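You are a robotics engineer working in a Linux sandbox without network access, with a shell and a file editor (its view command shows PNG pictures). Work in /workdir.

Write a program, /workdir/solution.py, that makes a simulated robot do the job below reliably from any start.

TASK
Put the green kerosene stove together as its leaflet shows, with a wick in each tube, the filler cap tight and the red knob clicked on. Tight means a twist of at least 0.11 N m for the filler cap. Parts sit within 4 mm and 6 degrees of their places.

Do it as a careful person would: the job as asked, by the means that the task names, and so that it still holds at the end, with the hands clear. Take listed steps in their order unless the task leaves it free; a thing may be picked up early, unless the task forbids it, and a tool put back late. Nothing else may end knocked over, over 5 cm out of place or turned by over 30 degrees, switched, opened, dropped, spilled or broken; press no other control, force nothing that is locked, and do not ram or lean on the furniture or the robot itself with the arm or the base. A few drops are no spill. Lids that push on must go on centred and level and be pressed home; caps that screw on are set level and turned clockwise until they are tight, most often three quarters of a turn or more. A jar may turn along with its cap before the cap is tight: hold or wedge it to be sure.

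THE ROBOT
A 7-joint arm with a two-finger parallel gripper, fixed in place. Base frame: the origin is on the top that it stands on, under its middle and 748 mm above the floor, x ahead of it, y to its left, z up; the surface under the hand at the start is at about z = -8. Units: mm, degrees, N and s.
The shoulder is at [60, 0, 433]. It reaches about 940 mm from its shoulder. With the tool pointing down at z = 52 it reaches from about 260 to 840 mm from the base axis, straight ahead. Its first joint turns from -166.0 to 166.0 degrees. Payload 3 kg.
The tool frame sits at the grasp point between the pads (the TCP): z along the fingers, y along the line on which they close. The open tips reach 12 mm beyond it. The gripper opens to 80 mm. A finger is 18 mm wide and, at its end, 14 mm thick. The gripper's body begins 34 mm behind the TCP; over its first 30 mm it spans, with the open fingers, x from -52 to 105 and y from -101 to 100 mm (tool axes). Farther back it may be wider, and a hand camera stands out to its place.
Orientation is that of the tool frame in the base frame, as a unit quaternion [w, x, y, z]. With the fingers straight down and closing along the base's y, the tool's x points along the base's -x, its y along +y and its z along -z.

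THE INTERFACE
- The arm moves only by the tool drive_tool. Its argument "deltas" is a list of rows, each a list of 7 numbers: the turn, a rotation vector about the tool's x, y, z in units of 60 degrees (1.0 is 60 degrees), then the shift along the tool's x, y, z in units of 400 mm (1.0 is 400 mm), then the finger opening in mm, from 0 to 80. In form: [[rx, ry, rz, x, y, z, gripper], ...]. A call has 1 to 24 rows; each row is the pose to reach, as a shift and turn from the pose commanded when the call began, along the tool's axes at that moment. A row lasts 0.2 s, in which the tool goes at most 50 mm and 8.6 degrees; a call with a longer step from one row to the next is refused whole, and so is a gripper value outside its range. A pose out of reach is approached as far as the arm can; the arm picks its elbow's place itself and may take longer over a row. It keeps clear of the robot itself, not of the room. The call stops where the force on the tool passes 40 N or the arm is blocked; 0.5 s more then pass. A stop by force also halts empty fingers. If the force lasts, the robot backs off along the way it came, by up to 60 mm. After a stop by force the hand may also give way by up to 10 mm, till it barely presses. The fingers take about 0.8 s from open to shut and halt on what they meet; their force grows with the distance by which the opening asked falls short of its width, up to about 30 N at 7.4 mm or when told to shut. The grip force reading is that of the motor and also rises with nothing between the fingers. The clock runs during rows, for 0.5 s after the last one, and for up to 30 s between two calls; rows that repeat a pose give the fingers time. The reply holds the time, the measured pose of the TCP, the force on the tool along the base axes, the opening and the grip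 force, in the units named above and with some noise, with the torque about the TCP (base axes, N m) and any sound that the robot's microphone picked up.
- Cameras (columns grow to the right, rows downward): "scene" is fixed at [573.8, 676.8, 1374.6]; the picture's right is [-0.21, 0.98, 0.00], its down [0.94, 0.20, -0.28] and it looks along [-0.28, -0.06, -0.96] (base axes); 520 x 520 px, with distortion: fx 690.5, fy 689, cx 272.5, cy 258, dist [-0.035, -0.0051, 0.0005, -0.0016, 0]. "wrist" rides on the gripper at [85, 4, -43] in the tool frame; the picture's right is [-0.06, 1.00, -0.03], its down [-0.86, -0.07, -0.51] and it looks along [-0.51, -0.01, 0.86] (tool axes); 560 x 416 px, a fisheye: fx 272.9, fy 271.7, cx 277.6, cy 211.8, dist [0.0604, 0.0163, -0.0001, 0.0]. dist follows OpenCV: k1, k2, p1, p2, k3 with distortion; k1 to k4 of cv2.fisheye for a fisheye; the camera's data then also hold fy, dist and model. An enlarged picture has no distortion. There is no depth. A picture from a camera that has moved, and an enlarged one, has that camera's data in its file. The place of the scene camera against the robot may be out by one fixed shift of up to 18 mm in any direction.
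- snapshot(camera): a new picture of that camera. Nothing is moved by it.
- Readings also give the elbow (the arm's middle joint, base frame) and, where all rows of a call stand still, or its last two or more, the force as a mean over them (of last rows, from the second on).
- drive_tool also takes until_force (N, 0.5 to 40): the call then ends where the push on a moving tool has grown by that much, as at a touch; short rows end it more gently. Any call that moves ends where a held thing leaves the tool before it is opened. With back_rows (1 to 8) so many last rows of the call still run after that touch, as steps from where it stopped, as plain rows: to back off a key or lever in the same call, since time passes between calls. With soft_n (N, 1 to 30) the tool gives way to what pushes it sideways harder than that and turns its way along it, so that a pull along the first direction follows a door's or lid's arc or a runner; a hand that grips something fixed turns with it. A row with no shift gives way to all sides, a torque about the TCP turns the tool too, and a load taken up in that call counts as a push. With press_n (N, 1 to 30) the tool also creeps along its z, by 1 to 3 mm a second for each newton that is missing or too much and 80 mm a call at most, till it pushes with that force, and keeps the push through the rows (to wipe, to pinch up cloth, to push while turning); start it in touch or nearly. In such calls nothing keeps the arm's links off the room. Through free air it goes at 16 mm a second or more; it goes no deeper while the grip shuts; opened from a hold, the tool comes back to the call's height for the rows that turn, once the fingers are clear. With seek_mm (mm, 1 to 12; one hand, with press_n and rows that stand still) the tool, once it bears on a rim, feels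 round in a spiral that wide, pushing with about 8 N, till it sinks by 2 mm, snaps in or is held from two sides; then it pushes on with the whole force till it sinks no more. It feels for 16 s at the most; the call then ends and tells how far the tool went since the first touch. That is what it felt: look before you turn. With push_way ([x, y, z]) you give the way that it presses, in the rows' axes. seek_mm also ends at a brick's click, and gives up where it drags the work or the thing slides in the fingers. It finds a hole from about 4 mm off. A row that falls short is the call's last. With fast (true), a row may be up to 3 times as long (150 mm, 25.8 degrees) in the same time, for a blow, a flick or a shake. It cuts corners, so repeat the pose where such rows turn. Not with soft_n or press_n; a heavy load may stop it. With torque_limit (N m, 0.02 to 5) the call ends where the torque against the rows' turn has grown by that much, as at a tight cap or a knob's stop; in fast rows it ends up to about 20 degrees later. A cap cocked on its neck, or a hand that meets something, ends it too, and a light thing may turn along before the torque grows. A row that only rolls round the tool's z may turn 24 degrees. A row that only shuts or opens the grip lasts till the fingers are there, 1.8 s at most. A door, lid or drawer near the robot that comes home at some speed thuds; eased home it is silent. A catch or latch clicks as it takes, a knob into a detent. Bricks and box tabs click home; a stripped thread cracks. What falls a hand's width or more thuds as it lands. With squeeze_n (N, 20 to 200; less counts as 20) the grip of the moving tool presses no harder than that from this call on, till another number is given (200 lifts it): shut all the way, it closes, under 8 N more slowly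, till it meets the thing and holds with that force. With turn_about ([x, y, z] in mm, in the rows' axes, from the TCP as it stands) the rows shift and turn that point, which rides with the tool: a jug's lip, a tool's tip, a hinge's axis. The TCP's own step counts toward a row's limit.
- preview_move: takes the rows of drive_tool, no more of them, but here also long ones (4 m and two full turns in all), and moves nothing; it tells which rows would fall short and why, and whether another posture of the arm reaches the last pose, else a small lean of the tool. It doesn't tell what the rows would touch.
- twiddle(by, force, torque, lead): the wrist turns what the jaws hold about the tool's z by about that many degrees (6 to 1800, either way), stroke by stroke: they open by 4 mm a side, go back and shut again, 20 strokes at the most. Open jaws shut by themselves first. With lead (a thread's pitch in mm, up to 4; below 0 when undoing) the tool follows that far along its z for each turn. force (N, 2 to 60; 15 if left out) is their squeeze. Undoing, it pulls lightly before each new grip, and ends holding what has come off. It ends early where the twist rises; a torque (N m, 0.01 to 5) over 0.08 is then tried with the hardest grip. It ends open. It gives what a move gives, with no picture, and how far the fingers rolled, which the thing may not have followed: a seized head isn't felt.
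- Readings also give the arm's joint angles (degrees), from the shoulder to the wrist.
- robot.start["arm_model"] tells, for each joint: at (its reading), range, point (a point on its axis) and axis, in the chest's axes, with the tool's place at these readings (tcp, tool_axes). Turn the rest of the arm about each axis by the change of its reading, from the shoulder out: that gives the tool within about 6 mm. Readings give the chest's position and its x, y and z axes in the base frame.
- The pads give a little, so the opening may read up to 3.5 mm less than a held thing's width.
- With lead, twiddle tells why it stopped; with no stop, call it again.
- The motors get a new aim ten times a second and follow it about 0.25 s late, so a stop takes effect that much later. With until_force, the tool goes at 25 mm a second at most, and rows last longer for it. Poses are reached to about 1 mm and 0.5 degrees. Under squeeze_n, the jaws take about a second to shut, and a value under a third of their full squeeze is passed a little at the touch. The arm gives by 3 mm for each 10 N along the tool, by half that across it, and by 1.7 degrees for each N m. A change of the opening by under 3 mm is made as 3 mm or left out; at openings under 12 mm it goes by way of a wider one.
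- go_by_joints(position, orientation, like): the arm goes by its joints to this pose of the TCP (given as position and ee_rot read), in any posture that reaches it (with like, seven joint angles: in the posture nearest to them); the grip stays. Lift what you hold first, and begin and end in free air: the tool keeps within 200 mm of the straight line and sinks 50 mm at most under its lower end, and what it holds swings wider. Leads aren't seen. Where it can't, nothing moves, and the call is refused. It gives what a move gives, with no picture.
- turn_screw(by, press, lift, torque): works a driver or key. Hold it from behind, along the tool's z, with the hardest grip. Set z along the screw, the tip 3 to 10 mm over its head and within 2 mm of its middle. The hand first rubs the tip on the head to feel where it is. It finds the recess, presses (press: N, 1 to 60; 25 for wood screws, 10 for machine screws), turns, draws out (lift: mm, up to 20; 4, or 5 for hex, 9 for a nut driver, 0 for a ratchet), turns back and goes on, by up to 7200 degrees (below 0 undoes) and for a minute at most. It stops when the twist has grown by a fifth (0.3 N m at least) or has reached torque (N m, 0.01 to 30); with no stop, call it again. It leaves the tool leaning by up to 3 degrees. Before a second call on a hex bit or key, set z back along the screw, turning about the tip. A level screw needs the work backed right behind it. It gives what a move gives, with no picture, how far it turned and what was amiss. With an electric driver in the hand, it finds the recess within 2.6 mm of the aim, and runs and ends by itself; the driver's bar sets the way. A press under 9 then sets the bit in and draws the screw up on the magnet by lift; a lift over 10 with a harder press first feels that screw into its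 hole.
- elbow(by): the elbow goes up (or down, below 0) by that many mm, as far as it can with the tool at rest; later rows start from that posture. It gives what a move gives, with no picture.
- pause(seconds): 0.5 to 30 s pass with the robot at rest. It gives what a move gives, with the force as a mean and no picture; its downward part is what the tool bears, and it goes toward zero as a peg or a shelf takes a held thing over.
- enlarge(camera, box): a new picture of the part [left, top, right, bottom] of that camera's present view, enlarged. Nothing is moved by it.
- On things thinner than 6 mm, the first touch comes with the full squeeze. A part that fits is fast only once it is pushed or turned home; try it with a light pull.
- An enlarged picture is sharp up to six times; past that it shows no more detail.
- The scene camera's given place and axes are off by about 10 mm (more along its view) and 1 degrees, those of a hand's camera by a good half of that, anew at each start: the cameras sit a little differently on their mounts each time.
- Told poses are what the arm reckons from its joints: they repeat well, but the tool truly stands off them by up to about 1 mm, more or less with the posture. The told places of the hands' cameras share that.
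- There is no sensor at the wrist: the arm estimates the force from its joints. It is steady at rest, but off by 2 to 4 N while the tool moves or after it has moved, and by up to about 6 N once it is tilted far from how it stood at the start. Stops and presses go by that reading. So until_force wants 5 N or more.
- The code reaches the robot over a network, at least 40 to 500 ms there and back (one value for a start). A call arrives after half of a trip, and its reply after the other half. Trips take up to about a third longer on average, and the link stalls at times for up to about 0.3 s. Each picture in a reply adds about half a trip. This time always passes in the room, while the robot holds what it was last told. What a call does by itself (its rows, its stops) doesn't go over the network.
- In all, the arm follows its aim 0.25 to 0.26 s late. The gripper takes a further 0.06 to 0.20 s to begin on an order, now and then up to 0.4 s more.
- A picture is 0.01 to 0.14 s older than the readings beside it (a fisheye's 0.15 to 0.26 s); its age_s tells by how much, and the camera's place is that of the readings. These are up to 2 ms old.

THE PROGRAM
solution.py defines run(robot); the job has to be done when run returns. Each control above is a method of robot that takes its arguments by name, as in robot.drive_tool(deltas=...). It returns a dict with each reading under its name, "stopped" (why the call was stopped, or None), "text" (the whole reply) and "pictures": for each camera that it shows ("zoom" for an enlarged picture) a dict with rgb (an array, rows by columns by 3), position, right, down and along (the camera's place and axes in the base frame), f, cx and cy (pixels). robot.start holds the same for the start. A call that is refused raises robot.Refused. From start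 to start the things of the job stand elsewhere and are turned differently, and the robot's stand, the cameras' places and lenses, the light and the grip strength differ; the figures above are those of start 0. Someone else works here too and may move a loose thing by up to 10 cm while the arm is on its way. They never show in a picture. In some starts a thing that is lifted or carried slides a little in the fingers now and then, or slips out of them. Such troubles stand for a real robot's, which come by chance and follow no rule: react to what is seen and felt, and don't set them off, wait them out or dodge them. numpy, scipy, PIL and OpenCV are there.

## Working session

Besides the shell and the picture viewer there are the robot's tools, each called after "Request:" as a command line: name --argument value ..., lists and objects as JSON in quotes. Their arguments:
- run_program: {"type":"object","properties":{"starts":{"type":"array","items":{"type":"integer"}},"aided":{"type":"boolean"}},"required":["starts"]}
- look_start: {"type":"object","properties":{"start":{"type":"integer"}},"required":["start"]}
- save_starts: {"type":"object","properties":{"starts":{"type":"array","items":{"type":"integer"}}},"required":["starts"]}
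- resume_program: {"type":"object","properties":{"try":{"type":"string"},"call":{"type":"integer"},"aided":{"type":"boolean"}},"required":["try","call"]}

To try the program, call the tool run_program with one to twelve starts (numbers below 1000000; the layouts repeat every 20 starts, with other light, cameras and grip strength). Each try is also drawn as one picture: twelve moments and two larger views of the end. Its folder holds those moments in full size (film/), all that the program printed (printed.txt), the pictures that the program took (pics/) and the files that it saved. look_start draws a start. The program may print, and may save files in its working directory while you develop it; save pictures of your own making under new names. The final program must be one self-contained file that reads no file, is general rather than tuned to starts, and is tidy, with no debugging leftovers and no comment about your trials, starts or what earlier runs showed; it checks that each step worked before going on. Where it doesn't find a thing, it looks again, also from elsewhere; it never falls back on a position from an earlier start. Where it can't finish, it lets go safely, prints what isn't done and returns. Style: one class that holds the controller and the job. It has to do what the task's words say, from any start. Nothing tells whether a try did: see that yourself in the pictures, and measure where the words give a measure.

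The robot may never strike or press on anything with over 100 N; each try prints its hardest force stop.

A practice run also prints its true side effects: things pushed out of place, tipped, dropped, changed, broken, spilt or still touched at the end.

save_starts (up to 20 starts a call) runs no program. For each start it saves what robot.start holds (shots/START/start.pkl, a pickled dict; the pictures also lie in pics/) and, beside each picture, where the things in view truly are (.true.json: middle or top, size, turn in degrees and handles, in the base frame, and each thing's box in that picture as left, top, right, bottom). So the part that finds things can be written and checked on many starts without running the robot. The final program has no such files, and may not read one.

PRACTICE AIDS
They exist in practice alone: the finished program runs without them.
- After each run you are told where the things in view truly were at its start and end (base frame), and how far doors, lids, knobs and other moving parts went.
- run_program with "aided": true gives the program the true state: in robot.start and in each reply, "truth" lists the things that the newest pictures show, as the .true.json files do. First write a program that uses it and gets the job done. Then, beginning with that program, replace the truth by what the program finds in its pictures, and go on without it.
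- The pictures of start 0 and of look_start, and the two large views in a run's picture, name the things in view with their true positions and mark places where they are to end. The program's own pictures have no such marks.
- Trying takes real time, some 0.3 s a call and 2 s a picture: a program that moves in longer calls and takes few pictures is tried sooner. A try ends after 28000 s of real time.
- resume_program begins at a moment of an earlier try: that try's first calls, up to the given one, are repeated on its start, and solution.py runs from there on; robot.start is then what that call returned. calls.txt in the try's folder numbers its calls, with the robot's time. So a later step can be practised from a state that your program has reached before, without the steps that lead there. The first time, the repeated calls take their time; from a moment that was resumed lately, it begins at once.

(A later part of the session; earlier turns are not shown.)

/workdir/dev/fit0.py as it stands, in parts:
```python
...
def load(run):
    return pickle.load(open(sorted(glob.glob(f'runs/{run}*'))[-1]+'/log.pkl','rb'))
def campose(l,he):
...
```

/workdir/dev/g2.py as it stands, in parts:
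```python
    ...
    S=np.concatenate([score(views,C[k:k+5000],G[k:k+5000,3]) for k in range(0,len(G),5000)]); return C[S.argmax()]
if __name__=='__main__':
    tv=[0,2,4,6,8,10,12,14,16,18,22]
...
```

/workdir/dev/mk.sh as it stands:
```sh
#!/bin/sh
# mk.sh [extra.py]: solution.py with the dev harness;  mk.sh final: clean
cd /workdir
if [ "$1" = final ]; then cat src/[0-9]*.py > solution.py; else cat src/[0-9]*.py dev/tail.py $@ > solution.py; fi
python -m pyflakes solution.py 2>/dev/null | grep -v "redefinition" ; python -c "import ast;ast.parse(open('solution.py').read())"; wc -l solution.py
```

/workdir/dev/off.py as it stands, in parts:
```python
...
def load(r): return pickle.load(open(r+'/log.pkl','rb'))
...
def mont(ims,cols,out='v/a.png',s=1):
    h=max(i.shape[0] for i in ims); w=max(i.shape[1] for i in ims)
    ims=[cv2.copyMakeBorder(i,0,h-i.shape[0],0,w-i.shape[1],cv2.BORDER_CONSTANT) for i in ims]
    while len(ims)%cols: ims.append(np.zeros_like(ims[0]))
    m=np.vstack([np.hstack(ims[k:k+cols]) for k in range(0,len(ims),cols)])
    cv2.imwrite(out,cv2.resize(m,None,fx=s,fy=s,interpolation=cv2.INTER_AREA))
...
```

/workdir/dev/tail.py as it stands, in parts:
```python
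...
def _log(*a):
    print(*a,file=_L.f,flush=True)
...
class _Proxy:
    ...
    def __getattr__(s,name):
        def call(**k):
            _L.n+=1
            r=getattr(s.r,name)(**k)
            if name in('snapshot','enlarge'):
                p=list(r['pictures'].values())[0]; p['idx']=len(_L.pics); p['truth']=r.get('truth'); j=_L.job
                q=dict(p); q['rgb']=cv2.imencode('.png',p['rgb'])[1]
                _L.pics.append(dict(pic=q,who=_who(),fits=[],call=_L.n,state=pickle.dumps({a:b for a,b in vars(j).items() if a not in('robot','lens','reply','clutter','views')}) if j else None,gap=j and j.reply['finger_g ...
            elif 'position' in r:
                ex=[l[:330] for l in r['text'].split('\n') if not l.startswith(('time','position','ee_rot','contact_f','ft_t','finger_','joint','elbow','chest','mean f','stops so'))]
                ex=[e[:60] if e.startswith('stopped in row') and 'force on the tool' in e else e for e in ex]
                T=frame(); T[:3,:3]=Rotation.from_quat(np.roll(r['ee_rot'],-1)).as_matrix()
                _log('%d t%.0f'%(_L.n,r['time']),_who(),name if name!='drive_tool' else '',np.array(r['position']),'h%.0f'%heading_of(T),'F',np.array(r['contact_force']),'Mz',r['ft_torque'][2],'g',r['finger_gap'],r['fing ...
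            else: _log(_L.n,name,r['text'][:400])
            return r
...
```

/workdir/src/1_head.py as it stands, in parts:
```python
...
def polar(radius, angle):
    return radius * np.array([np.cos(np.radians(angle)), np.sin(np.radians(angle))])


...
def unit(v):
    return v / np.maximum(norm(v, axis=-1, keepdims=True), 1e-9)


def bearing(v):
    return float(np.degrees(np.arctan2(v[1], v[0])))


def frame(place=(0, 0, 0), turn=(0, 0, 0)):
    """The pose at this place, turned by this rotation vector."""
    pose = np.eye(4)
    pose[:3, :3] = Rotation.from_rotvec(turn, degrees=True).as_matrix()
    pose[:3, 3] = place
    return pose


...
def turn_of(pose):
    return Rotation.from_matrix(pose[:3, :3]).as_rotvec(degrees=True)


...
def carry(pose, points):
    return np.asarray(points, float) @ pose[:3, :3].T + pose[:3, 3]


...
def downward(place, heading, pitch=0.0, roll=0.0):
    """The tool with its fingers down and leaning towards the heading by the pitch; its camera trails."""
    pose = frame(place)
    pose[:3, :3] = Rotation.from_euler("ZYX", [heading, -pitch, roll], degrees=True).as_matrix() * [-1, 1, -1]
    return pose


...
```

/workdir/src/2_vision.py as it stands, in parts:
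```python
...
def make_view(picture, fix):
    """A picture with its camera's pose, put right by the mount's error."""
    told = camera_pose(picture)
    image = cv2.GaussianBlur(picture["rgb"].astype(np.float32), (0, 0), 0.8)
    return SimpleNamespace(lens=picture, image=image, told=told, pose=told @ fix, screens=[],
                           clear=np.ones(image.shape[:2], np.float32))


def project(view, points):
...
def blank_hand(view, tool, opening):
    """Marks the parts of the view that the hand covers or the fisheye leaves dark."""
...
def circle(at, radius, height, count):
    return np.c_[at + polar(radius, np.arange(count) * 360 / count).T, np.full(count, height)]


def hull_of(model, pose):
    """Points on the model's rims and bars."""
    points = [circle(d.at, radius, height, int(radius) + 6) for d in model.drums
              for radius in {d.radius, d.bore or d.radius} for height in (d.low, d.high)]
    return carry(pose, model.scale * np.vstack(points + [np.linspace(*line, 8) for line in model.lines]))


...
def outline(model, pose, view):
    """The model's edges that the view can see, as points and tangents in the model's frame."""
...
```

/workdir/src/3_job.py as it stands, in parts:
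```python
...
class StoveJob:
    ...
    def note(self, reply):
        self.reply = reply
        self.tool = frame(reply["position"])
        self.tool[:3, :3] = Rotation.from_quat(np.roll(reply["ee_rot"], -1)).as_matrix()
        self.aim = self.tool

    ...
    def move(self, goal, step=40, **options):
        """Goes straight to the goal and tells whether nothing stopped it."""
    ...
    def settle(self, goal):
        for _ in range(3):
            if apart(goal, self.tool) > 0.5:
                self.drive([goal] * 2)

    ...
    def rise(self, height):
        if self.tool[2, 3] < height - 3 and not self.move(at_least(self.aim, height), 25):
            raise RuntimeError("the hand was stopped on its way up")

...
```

```bash
cd /workdir && cut -c1-420 runs/013_start30/dev.txt | grep -v "overview<survey\|stand_up" | sed -n 1,125p
```

```text
2 t1 rise<overview<calibrate  [462.5 141.4 420. ] h-0 F [ 0.  -0.7 -0.6] Mz -0.07 g 80.1 0.0 el758
3 t3 overview<calibrate  [577.7 188.2 453.8] h19 F [-0.1 -1.5 -0.8] Mz -0.14 g 80.1 0.1 el695
5 t6 measure_tank<calibrate  [416.8 295.  337.5] h39 F [-0.3 -1.9 -1.1] Mz -0.08 g 80.1 0.1 el748
   #2 measure_tank<calibrate tank 0.92 [415.2 287.2   0.7] tilt 1.0 yaw 99.1 err [ 0.4 -9.9  4.8] tilt 0 yaw 0.1 
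7 t11 measure_tank<calibrate  [409.8 299.3 241.7] h-41 F [ 0.7 -0.3 -2.1] Mz 0.09 g 80.1 0.1 el740
   #3 measure_tank<calibrate tank 0.90 [403.2 297.6   5.5] tilt 1.0 yaw 99.1 err [-10.9  -0.4   8.5] tilt 0 yaw 0.1 
9 t16 measure_tank<calibrate  [408.5 365.5 221.2] h43 F [ 0.5 -2.  -1.2] Mz -0.06 g 80.1 0.0 el684
   #4 measure_tank<calibrate tank 0.92 [418.  289.8  -3.5] tilt 1.1 yaw 98.9 err [ 2.9 -7.2  1.9] tilt 0 yaw -0.1 
11 t19 measure_tank<calibrate  [485.4 271.9 225.2] h34 F [-0.6 -0.7 -0.7] Mz -0.13 g 80.1 0.1 el686
   #5 measure_tank<calibrate tank 0.88 [416.3 285.9   4.1] tilt 1.1 yaw 99.5 err [  1.6 -11.2   7.1] tilt 0 yaw 0.5 
13 t24 measure_tank<calibrate  [420.5 274.5 241.5] h134 F [ 1.5 -1.3  0.3] Mz 0.1 g 80.1 0.0 el742
   #6 measure_tank<calibrate tank 0.88 [426.7 298.    5.2] tilt 1.0 yaw 98.9 err [10.8  0.   8.2] tilt 0 yaw -0.1 
15 t29 measure_tank<calibrate  [402.1 283.7 241.2] h39 F [ 0.6 -0.3  0.7] Mz -0.05 g 80.1 0.1 el744
   #7 measure_tank<calibrate tank 0.88 [413.2 286.5   5.1] tilt 1.0 yaw 99.1 err [ -1.7 -10.7   8.1] tilt 0 yaw 0.1 
  > measure_tank True s 0.928 table -5.1
44 t64 fly<inspect<find  [340.1 461.  349.2] h70 F [ 0.  -0.4  1.7] Mz 0.12 g 80.1 0.1 el742
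   #21 find<survey stand 0.91 [364.3 508.2  -5.1] tilt 0.0 yaw 93.5 err [0.3 0.2 0.3] tilt 0 yaw -0.5 
   #21 find<survey stand 0.33 [353.  490.2  -5.1] tilt 0.0 yaw 91.2 err [-11.  -17.8   0.3] tilt 0 yaw -2.8 
46 t71 fly<inspect<find  [325.4  15.1 198.8] h90 F [-0.3 -0.6 -0.3] Mz 0.06 g 80.1 0.3 el712
   #22 find<survey shield 0.97 [335.   24.1  -5.1] tilt 0.0  err [-0.   0.1  0.1] tilt 0 
   #22 find<survey shield 0.19 [343.8  28.6  -5.1] tilt 0.0  err [8.8 4.6 0.1] tilt 0 
48 t78 fly<inspect<find  [310.  650.9 198.4] h150 F [ 0.   0.7 -1.7] Mz 0.13 g 80.1 0.0 el551
   #23 find<survey outer 0.53 [302.  662.5  -5.1] tilt 0.0  err [-1.   0.5  0.3] tilt 0 
   #23 find<survey outer 0.17 [311.1 650.1  -5.1] tilt 0.0  err [  8.1 -11.9   0.3] tilt 0 
50 t81 fly<inspect<find  [294.4 652.2 199. ] h70 F [ 1.4  1.3 -2.4] Mz 0.03 g 80.1 0.0 el530
   #24 find<survey outer 0.54 [303.1 662.8  -5.1] tilt 0.0  err [0.1 0.8 0.3] tilt 0 
   #24 find<survey outer 0.17 [285.5 645.5  -5.1] tilt 0.0  err [-17.5 -16.5   0.3] tilt 0 
52 t83 rise<fly<inspect  [294.6 652.4 319.8] h70 F [ 0.5 -0.8  0.4] Mz 0.19 g 80.1 0.0 el582
53 t88 fly<inspect<find  [272.8 128.5 320.9] h5 F [ 0.  -0.1 -0.1] Mz -0.06 g 80.1 0.0 el550 out of reach, approached as far as the arm can: row 16 (row 16: the arm would meet the robot's body; short by 29.0 mm and 4.0 degrees)
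54 t88 fly<inspect<find  [272.6 128.6 320.8] h5 F [ 0.4  0.3 -0.2] Mz -0.04 g 80.1 0.0 el551 out of reach, approached as far as the arm can: row 1 (row 1: the arm would meet the robot's body; short by 34.0 mm and 4.0 degrees)
   #25 find<survey outer 0.25 [ 273.2 -294.6   -5.1] tilt 0.0  err [ -29.8 -956.6    0.3] tilt 0 
   #25 find<survey outer 0.28 [ 273.8 -282.3   -5.1] tilt 0.0  err [ -29.2 -944.3    0.3] tilt 0 
56 t90 fly<inspect<find  [272.6 128.7 320.8] h5 F [0.3 0.4 0. ] Mz -0.04 g 80.1 0.0 el551 out of reach, approached as far as the arm can: row 1 (row 1: the arm would meet the robot's body; short by 34.0 mm and 6.0 degrees)
   #26 find<survey outer 0.24 [ 273.8 -281.5   -5.1] tilt 0.0  err [ -29.2 -943.5    0.3] tilt 0 
   #26 find<survey outer 0.20 [ 273.2 -300.5   -5.1] tilt 0.0  err [ -29.8 -962.5    0.3] tilt 0 
58 t95 fly<inspect<find  [491.5 626.4 200.4] h45 F [ 0.2 -2.3 -0.1] Mz 0.19 g 80.1 0.0 el479
   #27 find<survey inner 0.96 [500.2 633.1  -5.1] tilt 0.0  err [-0.8  0.1  0.3] tilt 0 
   #27 find<survey inner 0.27 [484.1 616.6  -5.1] tilt 0.0  err [-16.9 -16.4   0.3] tilt 0 
60 t99 fly<inspect<find  [505.7 465.3 199.8] h45 F [ 2.   1.1 -1.3] Mz 0.01 g 80.1 0.1 el537
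   #28 find<survey stored wick 1.00 [508.2 552.4   0.3] tilt 0.0  err [-0.8 -0.6 -0. ] tilt 0 
   #28 find<survey stored wick 0.98 [515.6 514.3   0.3] tilt 0.0  err [-0.4 -0.7 -0. ] tilt 0 
   #28 find<survey stored wick 0.97 [546.3 559.8   0.3] tilt 0.0  err [-0.7 -1.2 -0. ] tilt 0 
   #28 find<survey stored wick 0.72 [524.1 477.4   0.3] tilt 0.0  err [ 0.1  0.4 -0. ] tilt 0 
   #28 find<survey stored wick 1.00 [561.2 483.6   0.3] tilt 0.0  err [-0.8 -1.4 -0. ] tilt 0 
   #28 find<survey stored wick 0.97 [553.7 521.7   0.3] tilt 0.0  err [-0.3 -1.3 -0. ] tilt 0 
   #28 find<survey stored wick 0.48 [532.  538.2   0.3] tilt 0.0  err [-22.   15.2  -0. ] tilt 0 
   #28 find<survey stored wick 0.43 [538.5 505.3   0.3] tilt 0.0  err [-15.5 -17.7  -0. ] tilt 0 
   #28 find<survey stored wick 0.54 [499.2 531.8   0.3] tilt 0.0  err [ -9.8 -21.2  -0. ] tilt 0 
   #28 find<survey stored wick 0.60 [544.9 472.3   0.3] tilt 0.0  err [-17.1 -12.7  -0. ] tilt 0 
   #28 find<survey stored wick 0.48 [505.9 498.9   0.3] tilt 0.0  err [-10.1 -16.1  -0. ] tilt 0 
   #28 find<survey stored wick 0.43 [511.9 466.    0.3] tilt 0.0  err [-12.1 -11.   -0. ] tilt 0 
62 t105 fly<inspect<find  [507.  -48.8 199.8] h5 F [ 0.4 -0.4  0.7] Mz 0.08 g 80.1 0.1 el631
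   #29 find<survey spreader 0.87 [537.  -48.9  -5.1] tilt 0.0  err [ 1.   0.1 -0.2] tilt 0 
   #29 find<survey spreader 0.31 [527.2 -51.6  -5.1] tilt 0.0  err [-8.8 -2.6 -0.2] tilt 0 
64 t109 fly<inspect<find  [533.7 161.3 198.8] h45 F [ 0.2 -1.2 -1.2] Mz 0.13 g 80.1 0.1 el593
   #30 find<survey knob 0.96 [557.4 176.5  -5.1] tilt 0.0  err [-0.6 -0.5  0.2] tilt 0 
   #30 find<survey knob 0.25 [548.1 168.7  -5.1] tilt 0.0  err [-9.9 -8.3  0.2] tilt 0 
66 t112 fly<inspect<find  [531.6 112.3 199. ] h45 F [-0.4  0.7 -0.5] Mz 0.15 g 80.1 0.1 el599
   #31 find<survey cap 0.95 [557.1 129.1  -5.1] tilt 0.0  err [1.1 0.1 0.3] tilt 0 
   #31 find<survey cap 0.20 [550.2 122.   -5.1] tilt 0.0  err [-5.8 -7.   0.3] tilt 0 
  > plan_grip cap merit 15.9 turn 20 tilt 0
68 t115 fly<pick  [557.2 128.7 159.9] h80 F [ 0.6 -0.9 -0.8] Mz 0.08 g 42.0 0.1 el559
   #32 confirm<pick cap 0.93 [555.8 128.5  -5.1] tilt 0.0  err [-0.2 -0.5  0.3] tilt 0 
70 t120 feel<lower<pick  [556.4 128.4  53. ] h80 F [0.9 0.6 1.4] Mz 0.16 g 42.0 0.1 el496
   #33 confirm<pick cap 0.98 [555.8 128.8  -5.1] tilt 0.0  err [-0.2 -0.2  0.3] tilt 0 
72 t122 feel<lower<pick  [555.9 128.6  12.7] h80 F [1.7 0.2 0.3] Mz 0.15 g 42.0 0.1 el469
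73 t123 open_to<pick  [555.9 128.6  12.7] h80 F [1.1 0.  0.4] Mz 0.15 g 26.5 37.8 el469
74 t125 pick  [555.8 129.   43.4] h80 F [ 1.5  0.1 -1.2] Mz -0.07 g 26.5 38.0 el492
75 t127 rise<fly<place  [555.8 128.9 166.3] h80 F [ 1.3  0.3 -2.1] Mz 0.17 g 26.5 38.0 el563
76 t129 fly<place  [493.  311.6 165.8] h60 F [ 1.8 -0.4 -0.3] Mz -0.01 g 26.5 38.3 el555
   #34 track_load<line_up cap 0.97 [493.2 312.1 147.5] tilt 0.2  err [ 0.2  0.1 -0.1] tilt 0 slide [-0.8  0.1  0.2] [-0.1 -0.2 -0. ]
   #34 track_load<line_up cap 0.97 [493.4 312.4 147.3] tilt 0.4  err [ 0.4  0.4 -0.3] tilt 0 slide [-1.1  0.1  0.4] [-0.  -0.4 -0. ]
   #34 track_tank<line_up tank 0.91 [414.5 298.6  -5.1] tilt 0.0 yaw 99.4 err [-0.5  0.6 -0.5] tilt 0 yaw 0.4 
78 t130 fly<place  [492.8 310.2 165.5] h60 F [ 1.1 -0.4 -0.3] Mz 0.0 g 26.5 38.4 el555
79 t134 feel<lower<place  [492.7 310.9  88. ] h60 F [ 1.3 -0.2  0.5] Mz 0.21 g 26.5 38.4 el513
   #35 track_load<line_up cap 1.00 [493.1 311.7  69.7] tilt 0.3  err [0.1 0.6 0.1] tilt 0 slide [-0.1 -0.   0.1] [ 0.1 -0.2  0. ]
   #35 track_load<line_up cap 1.00 [493.2 311.9  69.6] tilt 0.4  err [0.2 0.8 0. ] tilt 0 slide [-0.3 -0.   0.2] [ 0.1 -0.2  0. ]
   #35 track_tank<line_up tank 0.70 [414.6 298.9  -5.1] tilt 0.0 yaw 99.3 err [-0.4  0.9 -0.5] tilt 0 yaw 0.3 
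81 t136 feel<place  [493.3 310.7  74.7] h59 F [ 0.5 -1.5 -0.5] Mz 0.08 g 26.5 38.3 el506
82 t137 open_to<place  [493.2 310.7  74.6] h59 F [-0.2 -1.4 -0.5] Mz 0.08 g 34.5 0.1 el506
83 t138 tighten<place  [493.1 310.7 104.8] h59 F [ 0.2  0.  -1.5] Mz 0.03 g 34.5 0.0 el523
84 t144 tighten<place  [492.6 311.4 108.2] h-132 F [-0.7  0.3  1.2] Mz 0.15 g 34.5 0.1 el500
85 t145 tighten<place  [493.7 311.3 107.8] h-126 F [-0.7  0.7 -1.4] Mz 0.17 g 34.5 0.1 el501
86 t147 feel<lower<tighten  [493.  312.1  77.6] h-126 F [0.3 1.2 0. ] Mz 0.12 g 34.5 0.0 el483
87 t148 settle<tighten<place  [493.8 311.9  77.6] h-125 F [-0.1  1.4 -0.6] Mz 0.12 g 34.5 0.0 el483
88 t149 settle<tighten<place  [493.9 311.9  77.6] h-125 F [-0.3  1.1 -0.6] Mz 0.12 g 34.5 0.0 el483
89 t150 settle<tighten<place  [493.9 311.8  77.6] h-125 F [-0.2  1.2 -0.6] Mz 0.14 g 34.5 0.1 el483
90 t199 tighten<place twiddle [492.8 310.1  74.1] h177 F [-1.  -1.  -0.4] Mz 0.14 g 42.2 0.0 el574 fingers rolled: 639.0 strokes: 6 stopped: the twist at the wrist rose to the torque asked for
91 t201 place  [492.5 310.   99.4] h177 F [ 0.3 -0.6 -1.1] Mz 0.08 g 34.2 0.1 el592
92 t202 rise<fly<inspect  [491.9 310.4 159.5] h177 F [ 0.7 -1.5 -1.8] Mz 0.14 g 34.2 0.1 el631
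93 t204 fly<inspect<check  [450.6 292.  271.3] h177 F [-0.2 -1.  -0.8] Mz -0.02 g 34.2 0.1 el705
   #36 track_tank<check tank 0.89 [413.6 297.7  -5.1] tilt 0.0 yaw 99.4 err [-0.4  0.7 -0.5] tilt 0 yaw 0.4 
   #36 check cap 0.93 [492.2 310.7  53.8] tilt 0.7  err [-0.8  0.6  0.2] tilt 0 
  > plan_grip knob merit 15.7 turn 45 tilt 0
95 t207 fly<pick  [557.3 177.  159.7] h110 F [-0.8  0.7 -0.9] Mz 0.13 g 39.1 0.1 el658
   #37 confirm<pick knob 0.98 [558.3 176.6  -5.1] tilt 0.0  err [ 0.3 -0.4  0.2] tilt 0 
97 t212 feel<lower<pick  [558.1 176.5  53.6] h110 F [-0.4  0.2 -0.8] Mz 0.04 g 39.1 0.0 el586
   #38 confirm<pick knob 0.93 [558.4 176.8  -5.1] tilt 0.0  err [ 0.4 -0.2  0.2] tilt 0 
99 t215 feel<lower<pick  [558.6 177.1  13.4] h110 F [-0.4 -0.8  0.4] Mz 0.1 g 39.1 0.1 el556
100 t216 open_to<pick  [558.5 177.1  13.5] h110 F [ 0.3 -0.2  0.3] Mz 0.03 g 23.8 38.5 el557
101 t217 pick  [558.7 176.7  43.9] h110 F [-0.1  0.6 -0.1] Mz 0.02 g 23.8 37.7 el580
102 t219 rise<fly<place  [558.6 176.7 166.5] h110 F [-1.1 -0.8 -1. ] Mz 0.14 g 23.8 38.1 el660
103 t222 fly<place  [362.9 361.  166.5] h90 F [ 1.3 -0.6 -1.7] Mz 0.07 g 23.8 38.3 el687
   #39 track_load<line_up knob 0.98 [362.9 360.4 147.7] tilt 0.2  err [-0.1  0.4 -0. ] tilt 0 slide [ 0.3  0.1 -0.2] [-0.   0.3  0. ]
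   #39 track_load<line_up knob 0.96 [362.9 360.9 147.4] tilt 0.1  err [-0.1  0.9 -0.3] tilt 0 slide [-0.1  0.1  0.1] [ 0.   0.3 -0. ]
   #39 track_tank<line_up tank 0.90 [413.8 297.7  -5.1] tilt 0.0 yaw 99.3 err [-0.2  0.7 -0.5] tilt 0 yaw 0.3 
105 t223 fly<place  [363.  360.8 166.5] h90 F [ 1.2 -0.5 -1.6] Mz 0.07 g 23.8 37.4 el687
106 t227 feel<lower<place  [363.5 360.7  90.5] h89 F [-1.1  0.1 -0.4] Mz 0.1 g 23.8 38.4 el639
   #40 track_load<line_up knob 1.00 [363.7 359.8  71.9] tilt 0.2  err [-0.3 -0.3  0.1] tilt 0 slide [ 0.2 -0.  -0.2] [-0.1 -0.   0. ]
   #40 track_load<line_up knob 1.00 [363.7 360.1  71.7] tilt 0.4  err [-0.3  0.1 -0.1] tilt 0 slide [-0.1  0.   0. ] [-0.  -0.2 -0. ]
   #40 track_tank<line_up tank 0.82 [414.  297.4  -5.1] tilt 0.0 yaw 99.3 err [ 0.   0.4 -0.5] tilt 0 yaw 0.3 
108 t228 settle<place  [363.5 360.7  90.6] h89 F [-1.2  0.3 -0.6] Mz 0.09 g 23.8 38.5 el639
109 t229 settle<place  [363.5 360.7  90.5] h90 F [-1.5  0.2 -0.4] Mz 0.11 g 23.8 38.2 el639
110 t230 settle<place  [363.5 360.7  90.5] h90 F [-1.3  0.3 -0.4] Mz 0.11 g 23.8 37.4 el639
111 t232 feel<place  [362.9 360.3  76.3] h90 F [0.3 0.  0.3] Mz 0.1 g 23.8 37.9 el629 stopped in row 3: the force on the tool changed by as much a
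112 t233 feel<place  [363.1 360.4  76.3] h90 F [ 0.4 -0.4  0.6] Mz 0.08 g 23.8 38.5 el629 stopped in row 2: the force on the tool changed by as much a
113 t235 click<place  [363.1 360.9  75.1] h90 F [-1.3 -3.2 10.5] Mz 0.04 g 23.8 37.8 el628 heard: snap
114 t236 open_to<place  [363.  360.8  75. ] h90 F [ 0.4 -0.4 -0.5] Mz 0.06 g 31.8 0.0 el628
115 t238 place  [362.9 360.6  96.1] h90 F [ 0.6 -1.8 -1.5] Mz 0.08 g 31.8 0.1 el643
116 t239 rise<fly<inspect  [362.8 360.2 156.4] h90 F [ 0.1 -0.5 -1.5] Mz -0.02 g 31.8 0.1 el683
117 t241 fly<inspect<check  [396.5 265.5 270. ] h70 F [ 0.7 -0.8 -0.1] Mz 0.09 g 31.8 0.1 el750
   #41 track_tank<check tank 0.89 [414.3 297.5  -5.1] tilt 0.0 yaw 99.4 err [ 0.3  0.5 -0.5] tilt 0 yaw 0.4 
   #41 check knob 0.89 [363.1 359.7  56.4] tilt 0.2  err [ 0.1 -0.2 -0.3] tilt 0 
  > plan_grip wick merit 8.4 turn 104 tilt 0
  > plan_grip wick merit 13.2 turn 61 tilt 0
```

```bash
cd /workdir && cut -c1-170 runs/013_start30/dev.txt | grep -v "overview<survey\|stand_up\|settle" | sed -n 124,150p; echo; grep -n "twiddle\|out of reach\|heard\|blocked\|passed\|40 N" runs/013_start2[14]/dev.txt | cut -c1-330; awk '/stopped/ && !/feel/' runs/013_start2[14]/dev.txt | cut -c1-200; grep "track_tank" runs/013_start21/dev.txt | cut -c1-120 | head -8; grep " outer " runs/013_start24/dev.txt | grep -v stand_up | cut -c1-100 | head -4
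```

```text
119 t248 fly<pick  [561.2 483.4 158. ] h150 F [ 0.5 -0.1 -1.9] Mz -0.02 g 24.8 0.1 el544
   #42 confirm<pick stored wick 0.92 [561.9 484.5   0.3] tilt 0.0  err [-0.1 -0.5 -0. ] tilt 0 
121 t252 feel<lower<pick  [562.3 484.1  87.3] h150 F [ 0.8 -0.5 -1.8] Mz 0.12 g 24.8 0.0 el498
   #43 confirm<pick stored wick 0.85 [562.1 484.1   0.3] tilt 0.0  err [ 0.1 -0.9 -0. ] tilt 0 
123 t255 feel<lower<pick  [561.9 484.   46.8] h150 F [0.5 1.  0.5] Mz 0.23 g 24.8 0.0 el472
124 t256 open_to<pick  [561.9 484.   46.8] h150 F [0.4 0.9 0.8] Mz 0.22 g 8.8 38.0 el472
125 t257 pick  [562.7 483.9  77.2] h150 F [ 0.5  0.2 -3. ] Mz 0.09 g 8.8 38.2 el493
126 t259 rise<fly<place  [562.6 483.  193.9] h150 F [-0.9 -1.7 -0.3] Mz 0.08 g 8.8 37.4 el560
127 t262 fly<place  [409.3 329.  193.8] h129 F [-1.   0.3 -0.4] Mz 0.11 g 8.8 38.0 el688
   #44 track_load<line_up wick 0.88 [409.  329.8 146.8] tilt 0.7  err [ 0.2  0.5 -0.5] tilt 0 slide [-0.5 -0.1  0. ] [-0.1 -0.7 -0. ]
   #44 track_load<line_up wick 1.00 [408.3 330.7 145.2] tilt 3.5  err [-1.7  2.8 -2.2] tilt 0 slide [-5.1 -0.   1.8] [0.  3.5 0. ]
   #44 track_tank<line_up tank 0.90 [414.3 297.5  -5.1] tilt 0.0 yaw 99.4 err [ 0.3  0.5 -0.5] tilt 0 yaw 0.4 
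129 t263 fly<place  [413.1 325.4 196.2] h130 F [-0.8  1.1 -1.3] Mz 0.14 g 8.8 38.1 el685
130 t265 feel<lower<place  [413.  325.  154.5] h130 F [ 0.4  0.1 -1.7] Mz 0.17 g 8.8 38.2 el662
   #45 track_load<line_up wick 0.96 [409.9 328.1 106.6] tilt 0.1  err [-2.1  2.1 -0.7] tilt 3 slide [ 0.5 -0.1 -0.3] [-0.1 -0.1  0. ]
   #45 track_load<line_up wick 0.89 [413.8 322.9 108.1] tilt 3.0  err [ 1.2 -2.   0.8] tilt 3 slide [ 4.4 -0.3 -2.2] [-0.8  2.9  0.1]
   #45 track_tank<line_up tank 0.88 [414.  297.   -5.1] tilt 0.0 yaw 99.3 err [ 0.  -0.  -0.5] tilt 0 yaw 0.3 
133 t268 feel<place  [411.5 324.9 147.8] h129 F [-0.8 -0.2 -0.7] Mz 0.04 g 8.8 38.1 el658 stopped in row 2: the force on the tool changed by as much a
134 t269 feel<place  [411.3 325.3 130.3] h129 F [-0.3  0.4 -0.9] Mz 0.04 g 8.8 38.4 el648 stopped in row 3: the force on the tool changed by as much a
135 t270 feel<place  [411.3 325.3 130.2] h129 F [ 0.4  0.  -0.6] Mz 0.07 g 8.8 37.9 el648 stopped in row 2: the force on the tool changed by as much a
136 t271 feel<place  [411.5 325.5 130.1] h129 F [ 0.2 -1.1 -0.7] Mz 0.02 g 8.8 38.0 el648 stopped in row 2: the force on the tool changed by as much a
!! wick: it did not go down to its seat
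137 t273 withdraw  [412.1 324.7 160.5] h129 F [ 0.4  0.8 -0.7] Mz 0.16 g 8.8 37.9 el667
138 t274 withdraw  [412.1 324.5 195.1] h129 F [-0.5 -0.5  0.1] Mz 0.02 g 8.8 37.4 el687
139 t275 fly<place  [412.1 324.5 195. ] h129 F [-0.4 -0.6  0.3] Mz 0.03 g 8.8 37.8 el687
   #46 track_load<line_up wick 0.95 [407.5 330.2 146.3] tilt 1.9  err [-2.   2.5 -2. ] tilt 6 slide [-0.9  0.1  0.6] [-0.  -1.9 -0. ]
   #46 track_load<line_up wick 0.98 [406.9 330.9 145.4] tilt 0.4  err [-3.   3.7 -2.9] tilt 6 slide [-3.1  0.1  1.5] [ 0.1 -0.3 -0.1]

runs/013_start21/dev.txt:49:57 t105 fly<inspect<find  [-131.2  237.5  283.2] h-158 F [0.1 0.6 1.3] Mz -0.08 g 79.9 0.0 el627 out of reach, approached as far as the arm can: row 12 (row 12: the arm would meet the robot's body; short by 7.0 mm and 1.0 degrees)
runs/013_start21/dev.txt:52:59 t106 fly<inspect<find  [-132.4  237.1  283.4] h-157 F [-0.2  0.2  0. ] Mz -0.05 g 79.9 0.1 el626 out of reach, approached as far as the arm can: row 1 (row 1: the arm would meet the robot's body; short by 5.0 mm and 5.0 degrees)
runs/013_start21/dev.txt:60:64 t111 fly<inspect<find  [-122.3  233.7  319.8] h-159 F [-1.   1.3  0.2] Mz -0.04 g 79.9 0.0 el611 out of reach, approached as far as the arm can: row 1 (row 1: the arm would meet the robot's body; short by 24.0 mm and 5.0 degrees)
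runs/013_start21/dev.txt:63:66 t112 fly<inspect<find  [-122.5  233.9  319.8] h-159 F [-1.   1.4  0.3] Mz -0.04 g 79.9 0.0 el611 out of reach, approached as far as the arm can: row 1 (row 1: the arm would meet the robot's body; short by 34.0 mm and 7.0 degrees)
runs/013_start21/dev.txt:66:68 t114 fly<inspect<find  [-122.5  233.8  319.8] h-159 F [-1.   1.4  0.2] Mz -0.04 g 79.9 0.0 el611 out of reach, approached as far as the arm can: row 1 (row 1: the arm would meet the robot's body; short by 29.0 mm and 7.0 degrees)
runs/013_start21/dev.txt:69:70 t115 fly<inspect<find  [-122.5  233.8  319.8] h-159 F [-1.   1.3  0.2] Mz -0.04 g 79.9 0.0 el611 out of reach, approached as far as the arm can: row 1 (row 1: the arm would meet the robot's body; short by 7.0 mm and 7.0 degrees)
runs/013_start21/dev.txt:133:103 t248 tighten<place twiddle [231.  425.6  85.2] h-132 F [-1.   2.3  1.7] Mz -0.04 g 0.0 13.6 el630 fingers rolled: 320.0 strokes: 4 stopped: the grip shut on nothing
runs/013_start21/dev.txt:164:127 t289 click<place  [163.  540.9  85.2] h-177 F [ 2.  -4.8 19.9] Mz -0.04 g 26.2 38.1 el604 heard: snap
runs/013_start24/dev.txt:43:53 t98 fly<inspect<find  [148.7 225.1 319.1] h29 F [-2.4  1.1  3.6] Mz 0.07 g 80.0 0.1 el485 out of reach, approached as far as the arm can: row 16 (row 16: the arm would meet the robot's body; short by 6.0 mm and 1.0 degrees)
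runs/013_start24/dev.txt:44:54 t98 fly<inspect<find  [149.  225.4 319.3] h30 F [-2.5  0.4  3.3] Mz 0.08 g 80.0 0.1 el487 out of reach, approached as far as the arm can: row 1 (row 1: the arm would meet the robot's body; short by 35.0 mm and 4.0 degrees)
runs/013_start24/dev.txt:47:56 t100 fly<inspect<find  [149.  225.4 319.3] h29 F [-2.5  0.4  3.3] Mz 0.08 g 80.0 0.0 el487 out of reach, approached as far as the arm can: row 1 (row 1: the arm would meet the robot's body; short by 35.0 mm and 7.0 degrees)
runs/013_start24/dev.txt:50:58 t101 fly<inspect<find  [149.  225.4 319.3] h29 F [-2.5  0.4  3.3] Mz 0.08 g 80.0 0.1 el487 out of reach, approached as far as the arm can: row 1 (row 1: the arm would meet the robot's body; short by 34.0 mm and 6.0 degrees)
runs/013_start24/dev.txt:53:60 t102 fly<inspect<find  [149.  225.4 319.3] h29 F [-2.4  0.4  3.3] Mz 0.08 g 80.0 0.0 el487 out of reach, approached as far as the arm can: row 1 (row 1: the arm would meet the robot's body; short by 34.0 mm and 6.0 degrees)
runs/013_start24/dev.txt:124:106 t227 tighten<place twiddle [181.2 495.6  74.5] h71 F [-2.2  0.2  1.6] Mz 0.16 g 41.6 0.0 el636 fingers rolled: 596.0 strokes: 5 stopped: the twist at the wrist rose to the torque asked for
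runs/013_start24/dev.txt:149:125 t260 feel<place  [ 43.4 476.6  81.1] h-152 F [0.7 1.3 1.5] Mz 0.1 g 24.1 29.1 el652 stopped in row 2: the force on the tool passed its limit at 
runs/013_start24/dev.txt:190:156 t313 click<place  [ 42.6 479.5  72.8] h167 F [ -1.9 -11.7  31.1] Mz 0.14 g 23.9 28.9 el645 heard: snap
runs/013_start24/dev.txt:458:368 t661 fly<inspect<find  [141.7 238.6 319.3] h-9 F [-1.7 -0.1  0.8] Mz -0.03 g 21.1 0.1 el585 out of reach, approached as far as the arm can: row 16 (row 16: joint 4, 7 at its end (1 is at the shoulder); short by 19.0 mm and 2.0 degrees)
runs/013_start24/dev.txt:459:369 t662 fly<inspect<find  [144.4 236.1 319.3] h-9 F [-2.9  0.1  1.1] Mz -0.05 g 21.1 0.0 el580 out of reach, approached as far as the arm can: row 1 (row 1: joint 4, 7 at its end (1 is at the shoulder); short by 30.0 mm and 3.0 degrees)
runs/013_start24/dev.txt:462:371 t663 fly<inspect<find  [147.3 233.3 320.6] h-10 F [-2.7 -1.7 -1.1] Mz -0.06 g 21.1 0.1 el578 out of reach, approached as far as the arm can: row 1 (row 1: joint 4, 7 at its end (1 is at the shoulder); short by 29.0 mm and 6.0 degrees)
runs/013_start24/dev.txt:474:386 t680 overview<survey  [509.3 308.4 447.7] h35 F [-0.3 -0.1  2. ] Mz 0.08 g 21.1 0.0 el571 out of reach, approached as far as the arm can: row 2 (row 2: joint 1 at its end (1 is at the shoulder); short by 8.0 mm and 1.0 degrees)
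runs/013_start24/dev.txt:476:390 t683 overview<survey  [400.1 375.9 452.4] h47 F [-0.8  1.5  1. ] Mz 0.15 g 21.1 0.1 el627 out of reach, approached as far as the arm can: row 1 (row 1: joint 1 at its end (1 is at the shoulder); short by 26.0 mm and 3.0 degrees)
runs/013_start24/dev.txt:477:392 t684 overview<survey  [388.7 380.7 452.7] h49 F [-1.7 -0.6  1.6] Mz 0.11 g 21.1 0.0 el650 out of reach, approached as far as the arm can: row 1 (row 1: joint 1 at its end (1 is at the shoulder); short by 25.0 mm and 3.0 degrees)
runs/013_start24/dev.txt:478:394 t685 overview<survey  [388.8 380.8 452.6] h49 F [-1.7 -0.3  2.4] Mz 0.15 g 21.1 0.1 el658 out of reach, approached as far as the arm can: row 1 (row 1: joint 1 at its end (1 is at the shoulder); short by 34.0 mm and 4.0 degrees)
runs/013_start24/dev.txt:479:396 t686 overview<survey  [366.1 388.5 452.6] h52 F [-1.4 -1.3  1.3] Mz 0.2 g 21.1 0.1 el668 out of reach, approached as far as the arm can: row 1 (row 1: joint 1 at its end (1 is at the shoulder); short by 13.0 mm and 2.0 degrees)
runs/013_start24/dev.txt:480:398 t688 overview<survey  [365.1 388.9 452.9] h51 F [-1.   0.6  2.3] Mz 0.19 g 21.1 0.0 el668 out of reach, approached as far as the arm can: row 1 (row 1: joint 1 at its end (1 is at the shoulder); short by 36.0 mm and 4.0 degrees)
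runs/013_start24/dev.txt:481:400 t689 overview<survey  [316.9 399.7 453.4] h58 F [-0.3  0.1  1.5] Mz -0.03 g 21.1 0.1 el676 out of reach, approached as far as the arm can: row 2 (row 2: joint 1 at its end (1 is at the shoulder); short by 26.0 mm and 3.0 degrees)
runs/013_start24/dev.txt:482:402 t690 overview<survey  [309.1 401.9 454.4] h58 F [ 0.6 -0.8  2.3] Mz -0.14 g 21.1 0.1 el677 out of reach, approached as far as the arm can: row 1 (row 1: joint 1 at its end (1 is at the shoulder); short by 31.0 mm and 4.0 degrees)
runs/013_start24/dev.txt:515:433 t759 fly<inspect<find  [203.1 203.2 320.1] h114 F [0.  0.2 1.7] Mz 0.1 g 21.1 0.1 el548 out of reach, approached as far as the arm can: row 15 (row 15: the arm would meet the robot's body; short by 8.0 mm and 8.0 degrees)
runs/013_start24/dev.txt:516:434 t760 fly<inspect<find  [203.2 203.2 320.1] h114 F [0.  0.2 1.7] Mz 0.09 g 21.1 0.1 el548 out of reach, approached as far as the arm can: row 1 (row 1: the arm would meet the robot's body; short by 7.0 mm and 7.0 degrees)
runs/013_start24/dev.txt:519:436 t761 fly<inspect<find  [203.2 203.2 320.1] h114 F [0.  0.2 1.7] Mz 0.09 g 21.1 0.0 el548 out of reach, approached as far as the arm can: row 1 (row 1: the arm would meet the robot's body; short by 7.0 mm and 7.0 degrees)
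103 t248 tighten<place twiddle [231.  425.6  85.2] h-132 F [-1.   2.3  1.7] Mz -0.04 g 0.0 13.6 el630 fingers rolled: 320.0 strokes: 4 stopped: the grip shut on nothing
106 t227 tighten<place twiddle [181.2 495.6  74.5] h71 F [-2.2  0.2  1.6] Mz 0.16 g 41.6 0.0 el636 fingers rolled: 596.0 strokes: 5 stopped: the twist at the wrist rose to the torque asked for
   #42 track_tank<line_up tank 0.82 [161.2 478.7  -1.6] tilt 0.0 yaw 51.9 err [ 0.2 -0.3  0.3] tilt 0 yaw -0.1 
   #43 track_tank<line_up tank 0.76 [161.5 479.7  -1.6] tilt 0.0 yaw 51.7 err [0.5 0.7 0.3] tilt 0 yaw -0.3 
   #44 track_tank<check tank 0.34 [161.6 479.9  -1.6] tilt 0.0 yaw 51.6 err [23.6 23.9  0.3] tilt 0 yaw 7.6 
   #44 track_tank<check tank 0.89 [137.9 456.4  -1.6] tilt 0.0 yaw 43.8 err [-0.1  0.4  0.3] tilt 0 yaw -0.2 
   #47 track_tank<line_up tank 0.88 [137.5 456.4  -1.6] tilt 0.0 yaw 43.7 err [-0.5  0.4  0.3] tilt 0 yaw -0.3 
   #48 track_tank<line_up tank 0.83 [137.3 455.9  -1.6] tilt 0.0 yaw 43.6 err [-0.7 -0.1  0.3] tilt 0 yaw -0.4 
   #49 track_tank<check tank 0.86 [137.5 456.1  -1.6] tilt 0.0 yaw 43.8 err [0.5 0.1 0.3] tilt 0 yaw -0.2 
   #52 track_tank<line_up tank 0.85 [137.8 456.4  -1.6] tilt 0.0 yaw 43.8 err [0.8 0.4 0.3] tilt 0 yaw -0.2 
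   #23 find<survey outer 0.54 [-133.4  698.4   -6.2] tilt 0.0  err [-1.4 -0.6  0.4] tilt 0 
   #23 find<survey outer 0.23 [-124.6  711.2   -6.2] tilt 0.0  err [ 7.4 12.2  0.4] tilt 0 
   #24 find<survey outer 0.56 [-131.8  699.2   -6.2] tilt 0.0  err [0.2 0.2 0.4] tilt 0 
   #24 find<survey outer 0.32 [-122.9  677.8   -6.2] tilt 0.0  err [  9.1 -21.2   0.4] tilt 0 
```

```bash
cd /workdir && sed -n '123,124p;143,152p;164,171p;183,190p' runs/013_start24/dev.txt | grep -v settle | cut -c1-175; sed -n 132p runs/013_start21/dev.txt | cut -c1-150
cat > dev/pv.py <<'E'
# pv.py RUN cols idx... : logged pictures with the fitted outlines (env S, O, RAW=1, ALL=1, C=crop half size about the fit)
from off import *
def rundir(run): return run if os.path.exists(run) else sorted(glob.glob(f'runs/{run}*'))[-1]
def getview(l):
    p=dict(l['pic']); p['rgb']=cv2.imdecode(p['rgb'],1); st=SimpleNamespace(**pickle.loads(l['state'])) if l['state'] else None
    v=make_view(p,st.fix if st else np.eye(4))
    if st: v.tool=v.told@inv(st.mount); blank_hand(v,v.tool,l['gap'])
    return v,st
if __name__=='__main__':
    ims=[]; L=None
    for a in [sys.argv[1]+':']+sys.argv[3:]:
        if a.endswith(':'): L=load(rundir(a[:-1]))['pics']; continue
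        i=int(a); l=L[i]; v,st=getview(l); k=float(os.environ.get('K',1))
        im=cv2.resize(v.lens['rgb'][...,::-1],None,fx=k,fy=k,interpolation=cv2.INTER_CUBIC)
        best={}
        for n,f in enumerate(l['fits']):
            key=n if os.environ.get('ALL') else f[0].shape
            if key not in best or f[2]>best[key][2]: best[key]=f
        for (m,p,q,sc),col in zip(best.values(),[(255,255,0),(255,0,255),(0,255,255)]*20):
            v.screens=sc; pts=outline(m,p,v)[0]
            if not os.environ.get('RAW') and len(pts):
                for u in project(v,carry(p,pts)): cv2.circle(im,tuple(np.round(((u+.5)*k-.5)*16).astype(int).tolist()),12,col,-1,cv2.LINE_AA,4)
        if os.environ.get('C') and best:
            m,p=list(best.values())[0][:2]; h=int(int(os.environ['C'])*k); u=project(v,hull_of(m,p)).mean(0)*k
            im=cv2.getRectSubPix(im,(2*h,2*h),(float(round(u[0]))+.5,float(round(u[1]))+.5))
        cv2.putText(im,'%d %s %s'%(i,l['who'][:14],' '.join('%.2f'%f[2] for f in best.values())),(4,16),0,0.55,(0,255,255),2); ims.append(im)
    mont(ims,int(sys.argv[2]),os.environ.get('O','v/a.png'),float(os.environ.get('S',1)))
E
python dev/pv.py 013_start24 3 23 24 013_start30: 23
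```

```text
106 t227 tighten<place twiddle [181.2 495.6  74.5] h71 F [-2.2  0.2  1.6] Mz 0.16 g 41.6 0.0 el636 fingers rolled: 596.0 strokes: 5 stopped: the twist at the wrist rose to the
121 t254 fly<place  [ 43.8 475.8 166.1] h-152 F [-1.9 -0.6  1.5] Mz 0.12 g 24.1 29.3 el706
122 t258 feel<lower<place  [ 43.6 476.7  89.6] h-152 F [-1.4  0.8  1.6] Mz 0.27 g 24.1 29.2 el658
   #46 track_load<line_up knob 0.95 [ 42.7 476.4  70.8] tilt 0.3  err [-1.2  0.4  0.1] tilt 1 slide [ 0.1  0.  -0.1] [ 0.1 -0.2 -0. ]
   #46 track_load<line_up knob 0.95 [ 42.3 476.2  70.6] tilt 0.5  err [-1.6  0.2 -0.1] tilt 1 slide [-0.3  0.   0.1] [ 0.1 -0.4 -0. ]
   #46 track_tank<line_up tank 0.86 [117.8 446.1  -6.2] tilt 0.0 yaw 128.2 err [-1.2  0.1 -0.4] tilt 0 yaw 0.2 
125 t260 feel<place  [ 43.4 476.6  81.1] h-152 F [0.7 1.3 1.5] Mz 0.1 g 24.1 29.1 el652 stopped in row 2: the force on the tool passed its limit at 
126 t262 feel<place  [ 43.5 477.   80.9] h-152 F [ 1.  -1.2  3.1] Mz 0.02 g 24.1 29.1 el652 stopped in row 2: the force on the tool changed by as much a
127 t264 click<place  [ 43.8 477.2  79.6] h-152 F [ 1.9 -4.1 11.4] Mz 0.16 g 24.1 29.2 el651
128 t266 click<place  [ 43.5 477.8  78.6] h-152 F [ 2.5 -7.5 19.9] Mz 0.22 g 24.1 29.2 el649
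   #48 track_load<line_up knob 0.98 [ 41.8 477.5  70.9] tilt 0.4  err [-1.1 -0.4 -0.8] tilt 1 slide [-0.3  0.   0.2] [ 0.  -0.2 -0. ]
   #48 track_tank<line_up tank 0.86 [117.2 446.9  -6.2] tilt 0.0 yaw 127.9 err [-0.8 -0.1 -0.4] tilt 0 yaw -0.1 
137 t280 feel<place  [ 42.8 478.4  80. ] h-152 F [-0.5  0.9  1.6] Mz 0.15 g 24.1 28.7 el650 stopped in row 3: the force on the tool changed by as much a
138 t282 feel<place  [ 43.1 478.8  79.7] h-152 F [-1.4 -0.3  2.3] Mz 0.12 g 24.1 29.1 el650 stopped in row 2: the force on the tool changed by as much a
139 t284 click<place  [ 43.5 480.   78.3] h-152 F [ 1.8 -2.7 13.2] Mz 0.14 g 24.1 28.7 el648
140 t286 click<place  [ 43.3 480.8  77. ] h-152 F [ 0.  -9.8 22.3] Mz 0.43 g 24.1 28.7 el646
141 t288 click<place  [ 43.7 481.4  75.4] h-152 F [ 2.3 -4.1 28.3] Mz 0.15 g 24.1 29.6 el645
!! red knob: it did not click
152 t305 feel<place  [ 42.5 478.8  75.6] h167 F [-2.1 -0.2  3.8] Mz 0.06 g 24.1 28.5 el648 stopped in row 3: the force on the tool changed by as much a
153 t306 feel<place  [ 42.4 479.3  75.5] h167 F [-2.  -0.7  3.7] Mz 0.03 g 24.1 29.3 el647 stopped in row 2: the force on the tool changed by as much a
154 t308 click<place  [ 42.1 479.9  75.3] h167 F [-1.7 -4.2 12.1] Mz 0.02 g 24.1 28.9 el647
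155 t311 click<place  [ 42.1 479.9  75.1] h167 F [-1.8 -7.3 19.8] Mz 0.01 g 24.1 28.9 el647
156 t313 click<place  [ 42.6 479.5  72.8] h167 F [ -1.9 -11.7  31.1] Mz 0.14 g 23.9 28.9 el645 heard: snap
102 t186 feel<lower<tighten  [230.2 425.3  88.4] h-173 F [-1.2 -1.   1.6] Mz -0.04 g 37.4 0.1 el555
```

View /workdir/v/a.png

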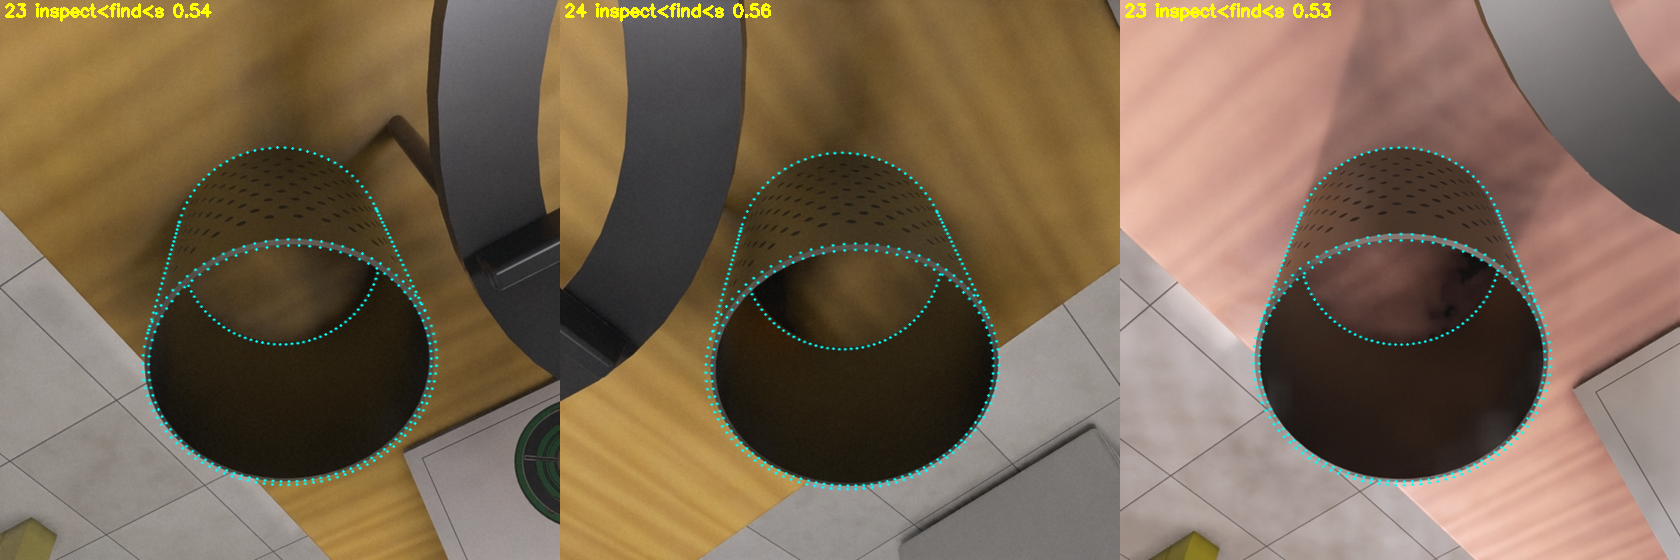

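```bash
cd /workdir && sed -i "s/'el%.0f'%r\['elbow'\]\[2\]/'el%.0f,%.0f'%(r['elbow'][2],np.dot(np.array(r['elbow'][:2])-SHOULDER[:2],polar(1,azimuth(np.array(r['position']))+90))),'j%.0f,%.0f,%.0f,%.0f'%tuple(np.array(r['joint angles'])[[0,1,2,6]])/" dev/tail.py && cat > dev/x1.py <<'E'
def _main(j):
    r=j.robot; sc=r.start['pictures']['scene']; C=np.array(sc['position'])
    P=np.array([430.,400,430]); d=unit(C-P-[0,0,50]); el=np.degrees(np.arcsin(d[2])); b=bearing(d)
    j.rise(420); j.opening=30.
    for k in (-90,0,90,180):
        T=frame(P,np.r_[polar(-el,b+90),0])@downward((0,0,0),b+k)
        j.move(T); j.settle(T)
        v=make_view(sc,np.eye(4)); u=project(v,carry(j.tool,[0,0,-70])); h=135/norm(C-P)*sc['f']
        r.enlarge(camera='scene',box=[int(x) for x in np.clip(np.r_[u-h,u+h],0,520)])
    j.move(downward((100,500,300),90))
    j.note(r.elbow(by=300))
    j.move(downward((100,500,300),-90))
    j.note(r.elbow(by=300))
    j.move(downward((100,500,250),-90))
    j.move(downward((100,500,300),-170))
    j.move(downward((450,100,300),20))
    q=np.roll(Rotation.from_matrix(j.tool[:3,:3]).as_quat(),1).tolist()
    a=list(j.reply['joint angles']); a[0]=14; a[2]=0; a[4]=0
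    j.note(r.go_by_joints(position=j.tool[:3,3].tolist(),orientation=q,like=a))
    for g in (downward((200,20,200),0),downward((950,0,200),0),downward((500,0,200),0)):
        c=inv(j.aim)@g; x=r.preview_move(deltas=[np.r_[turn_of(c)/60,c[:3,3]/400,30].tolist()])
    _log(x.keys(),j.reply.keys())
E
dev/mk.sh dev/x1.py
```

```text
1088 solution.py
```

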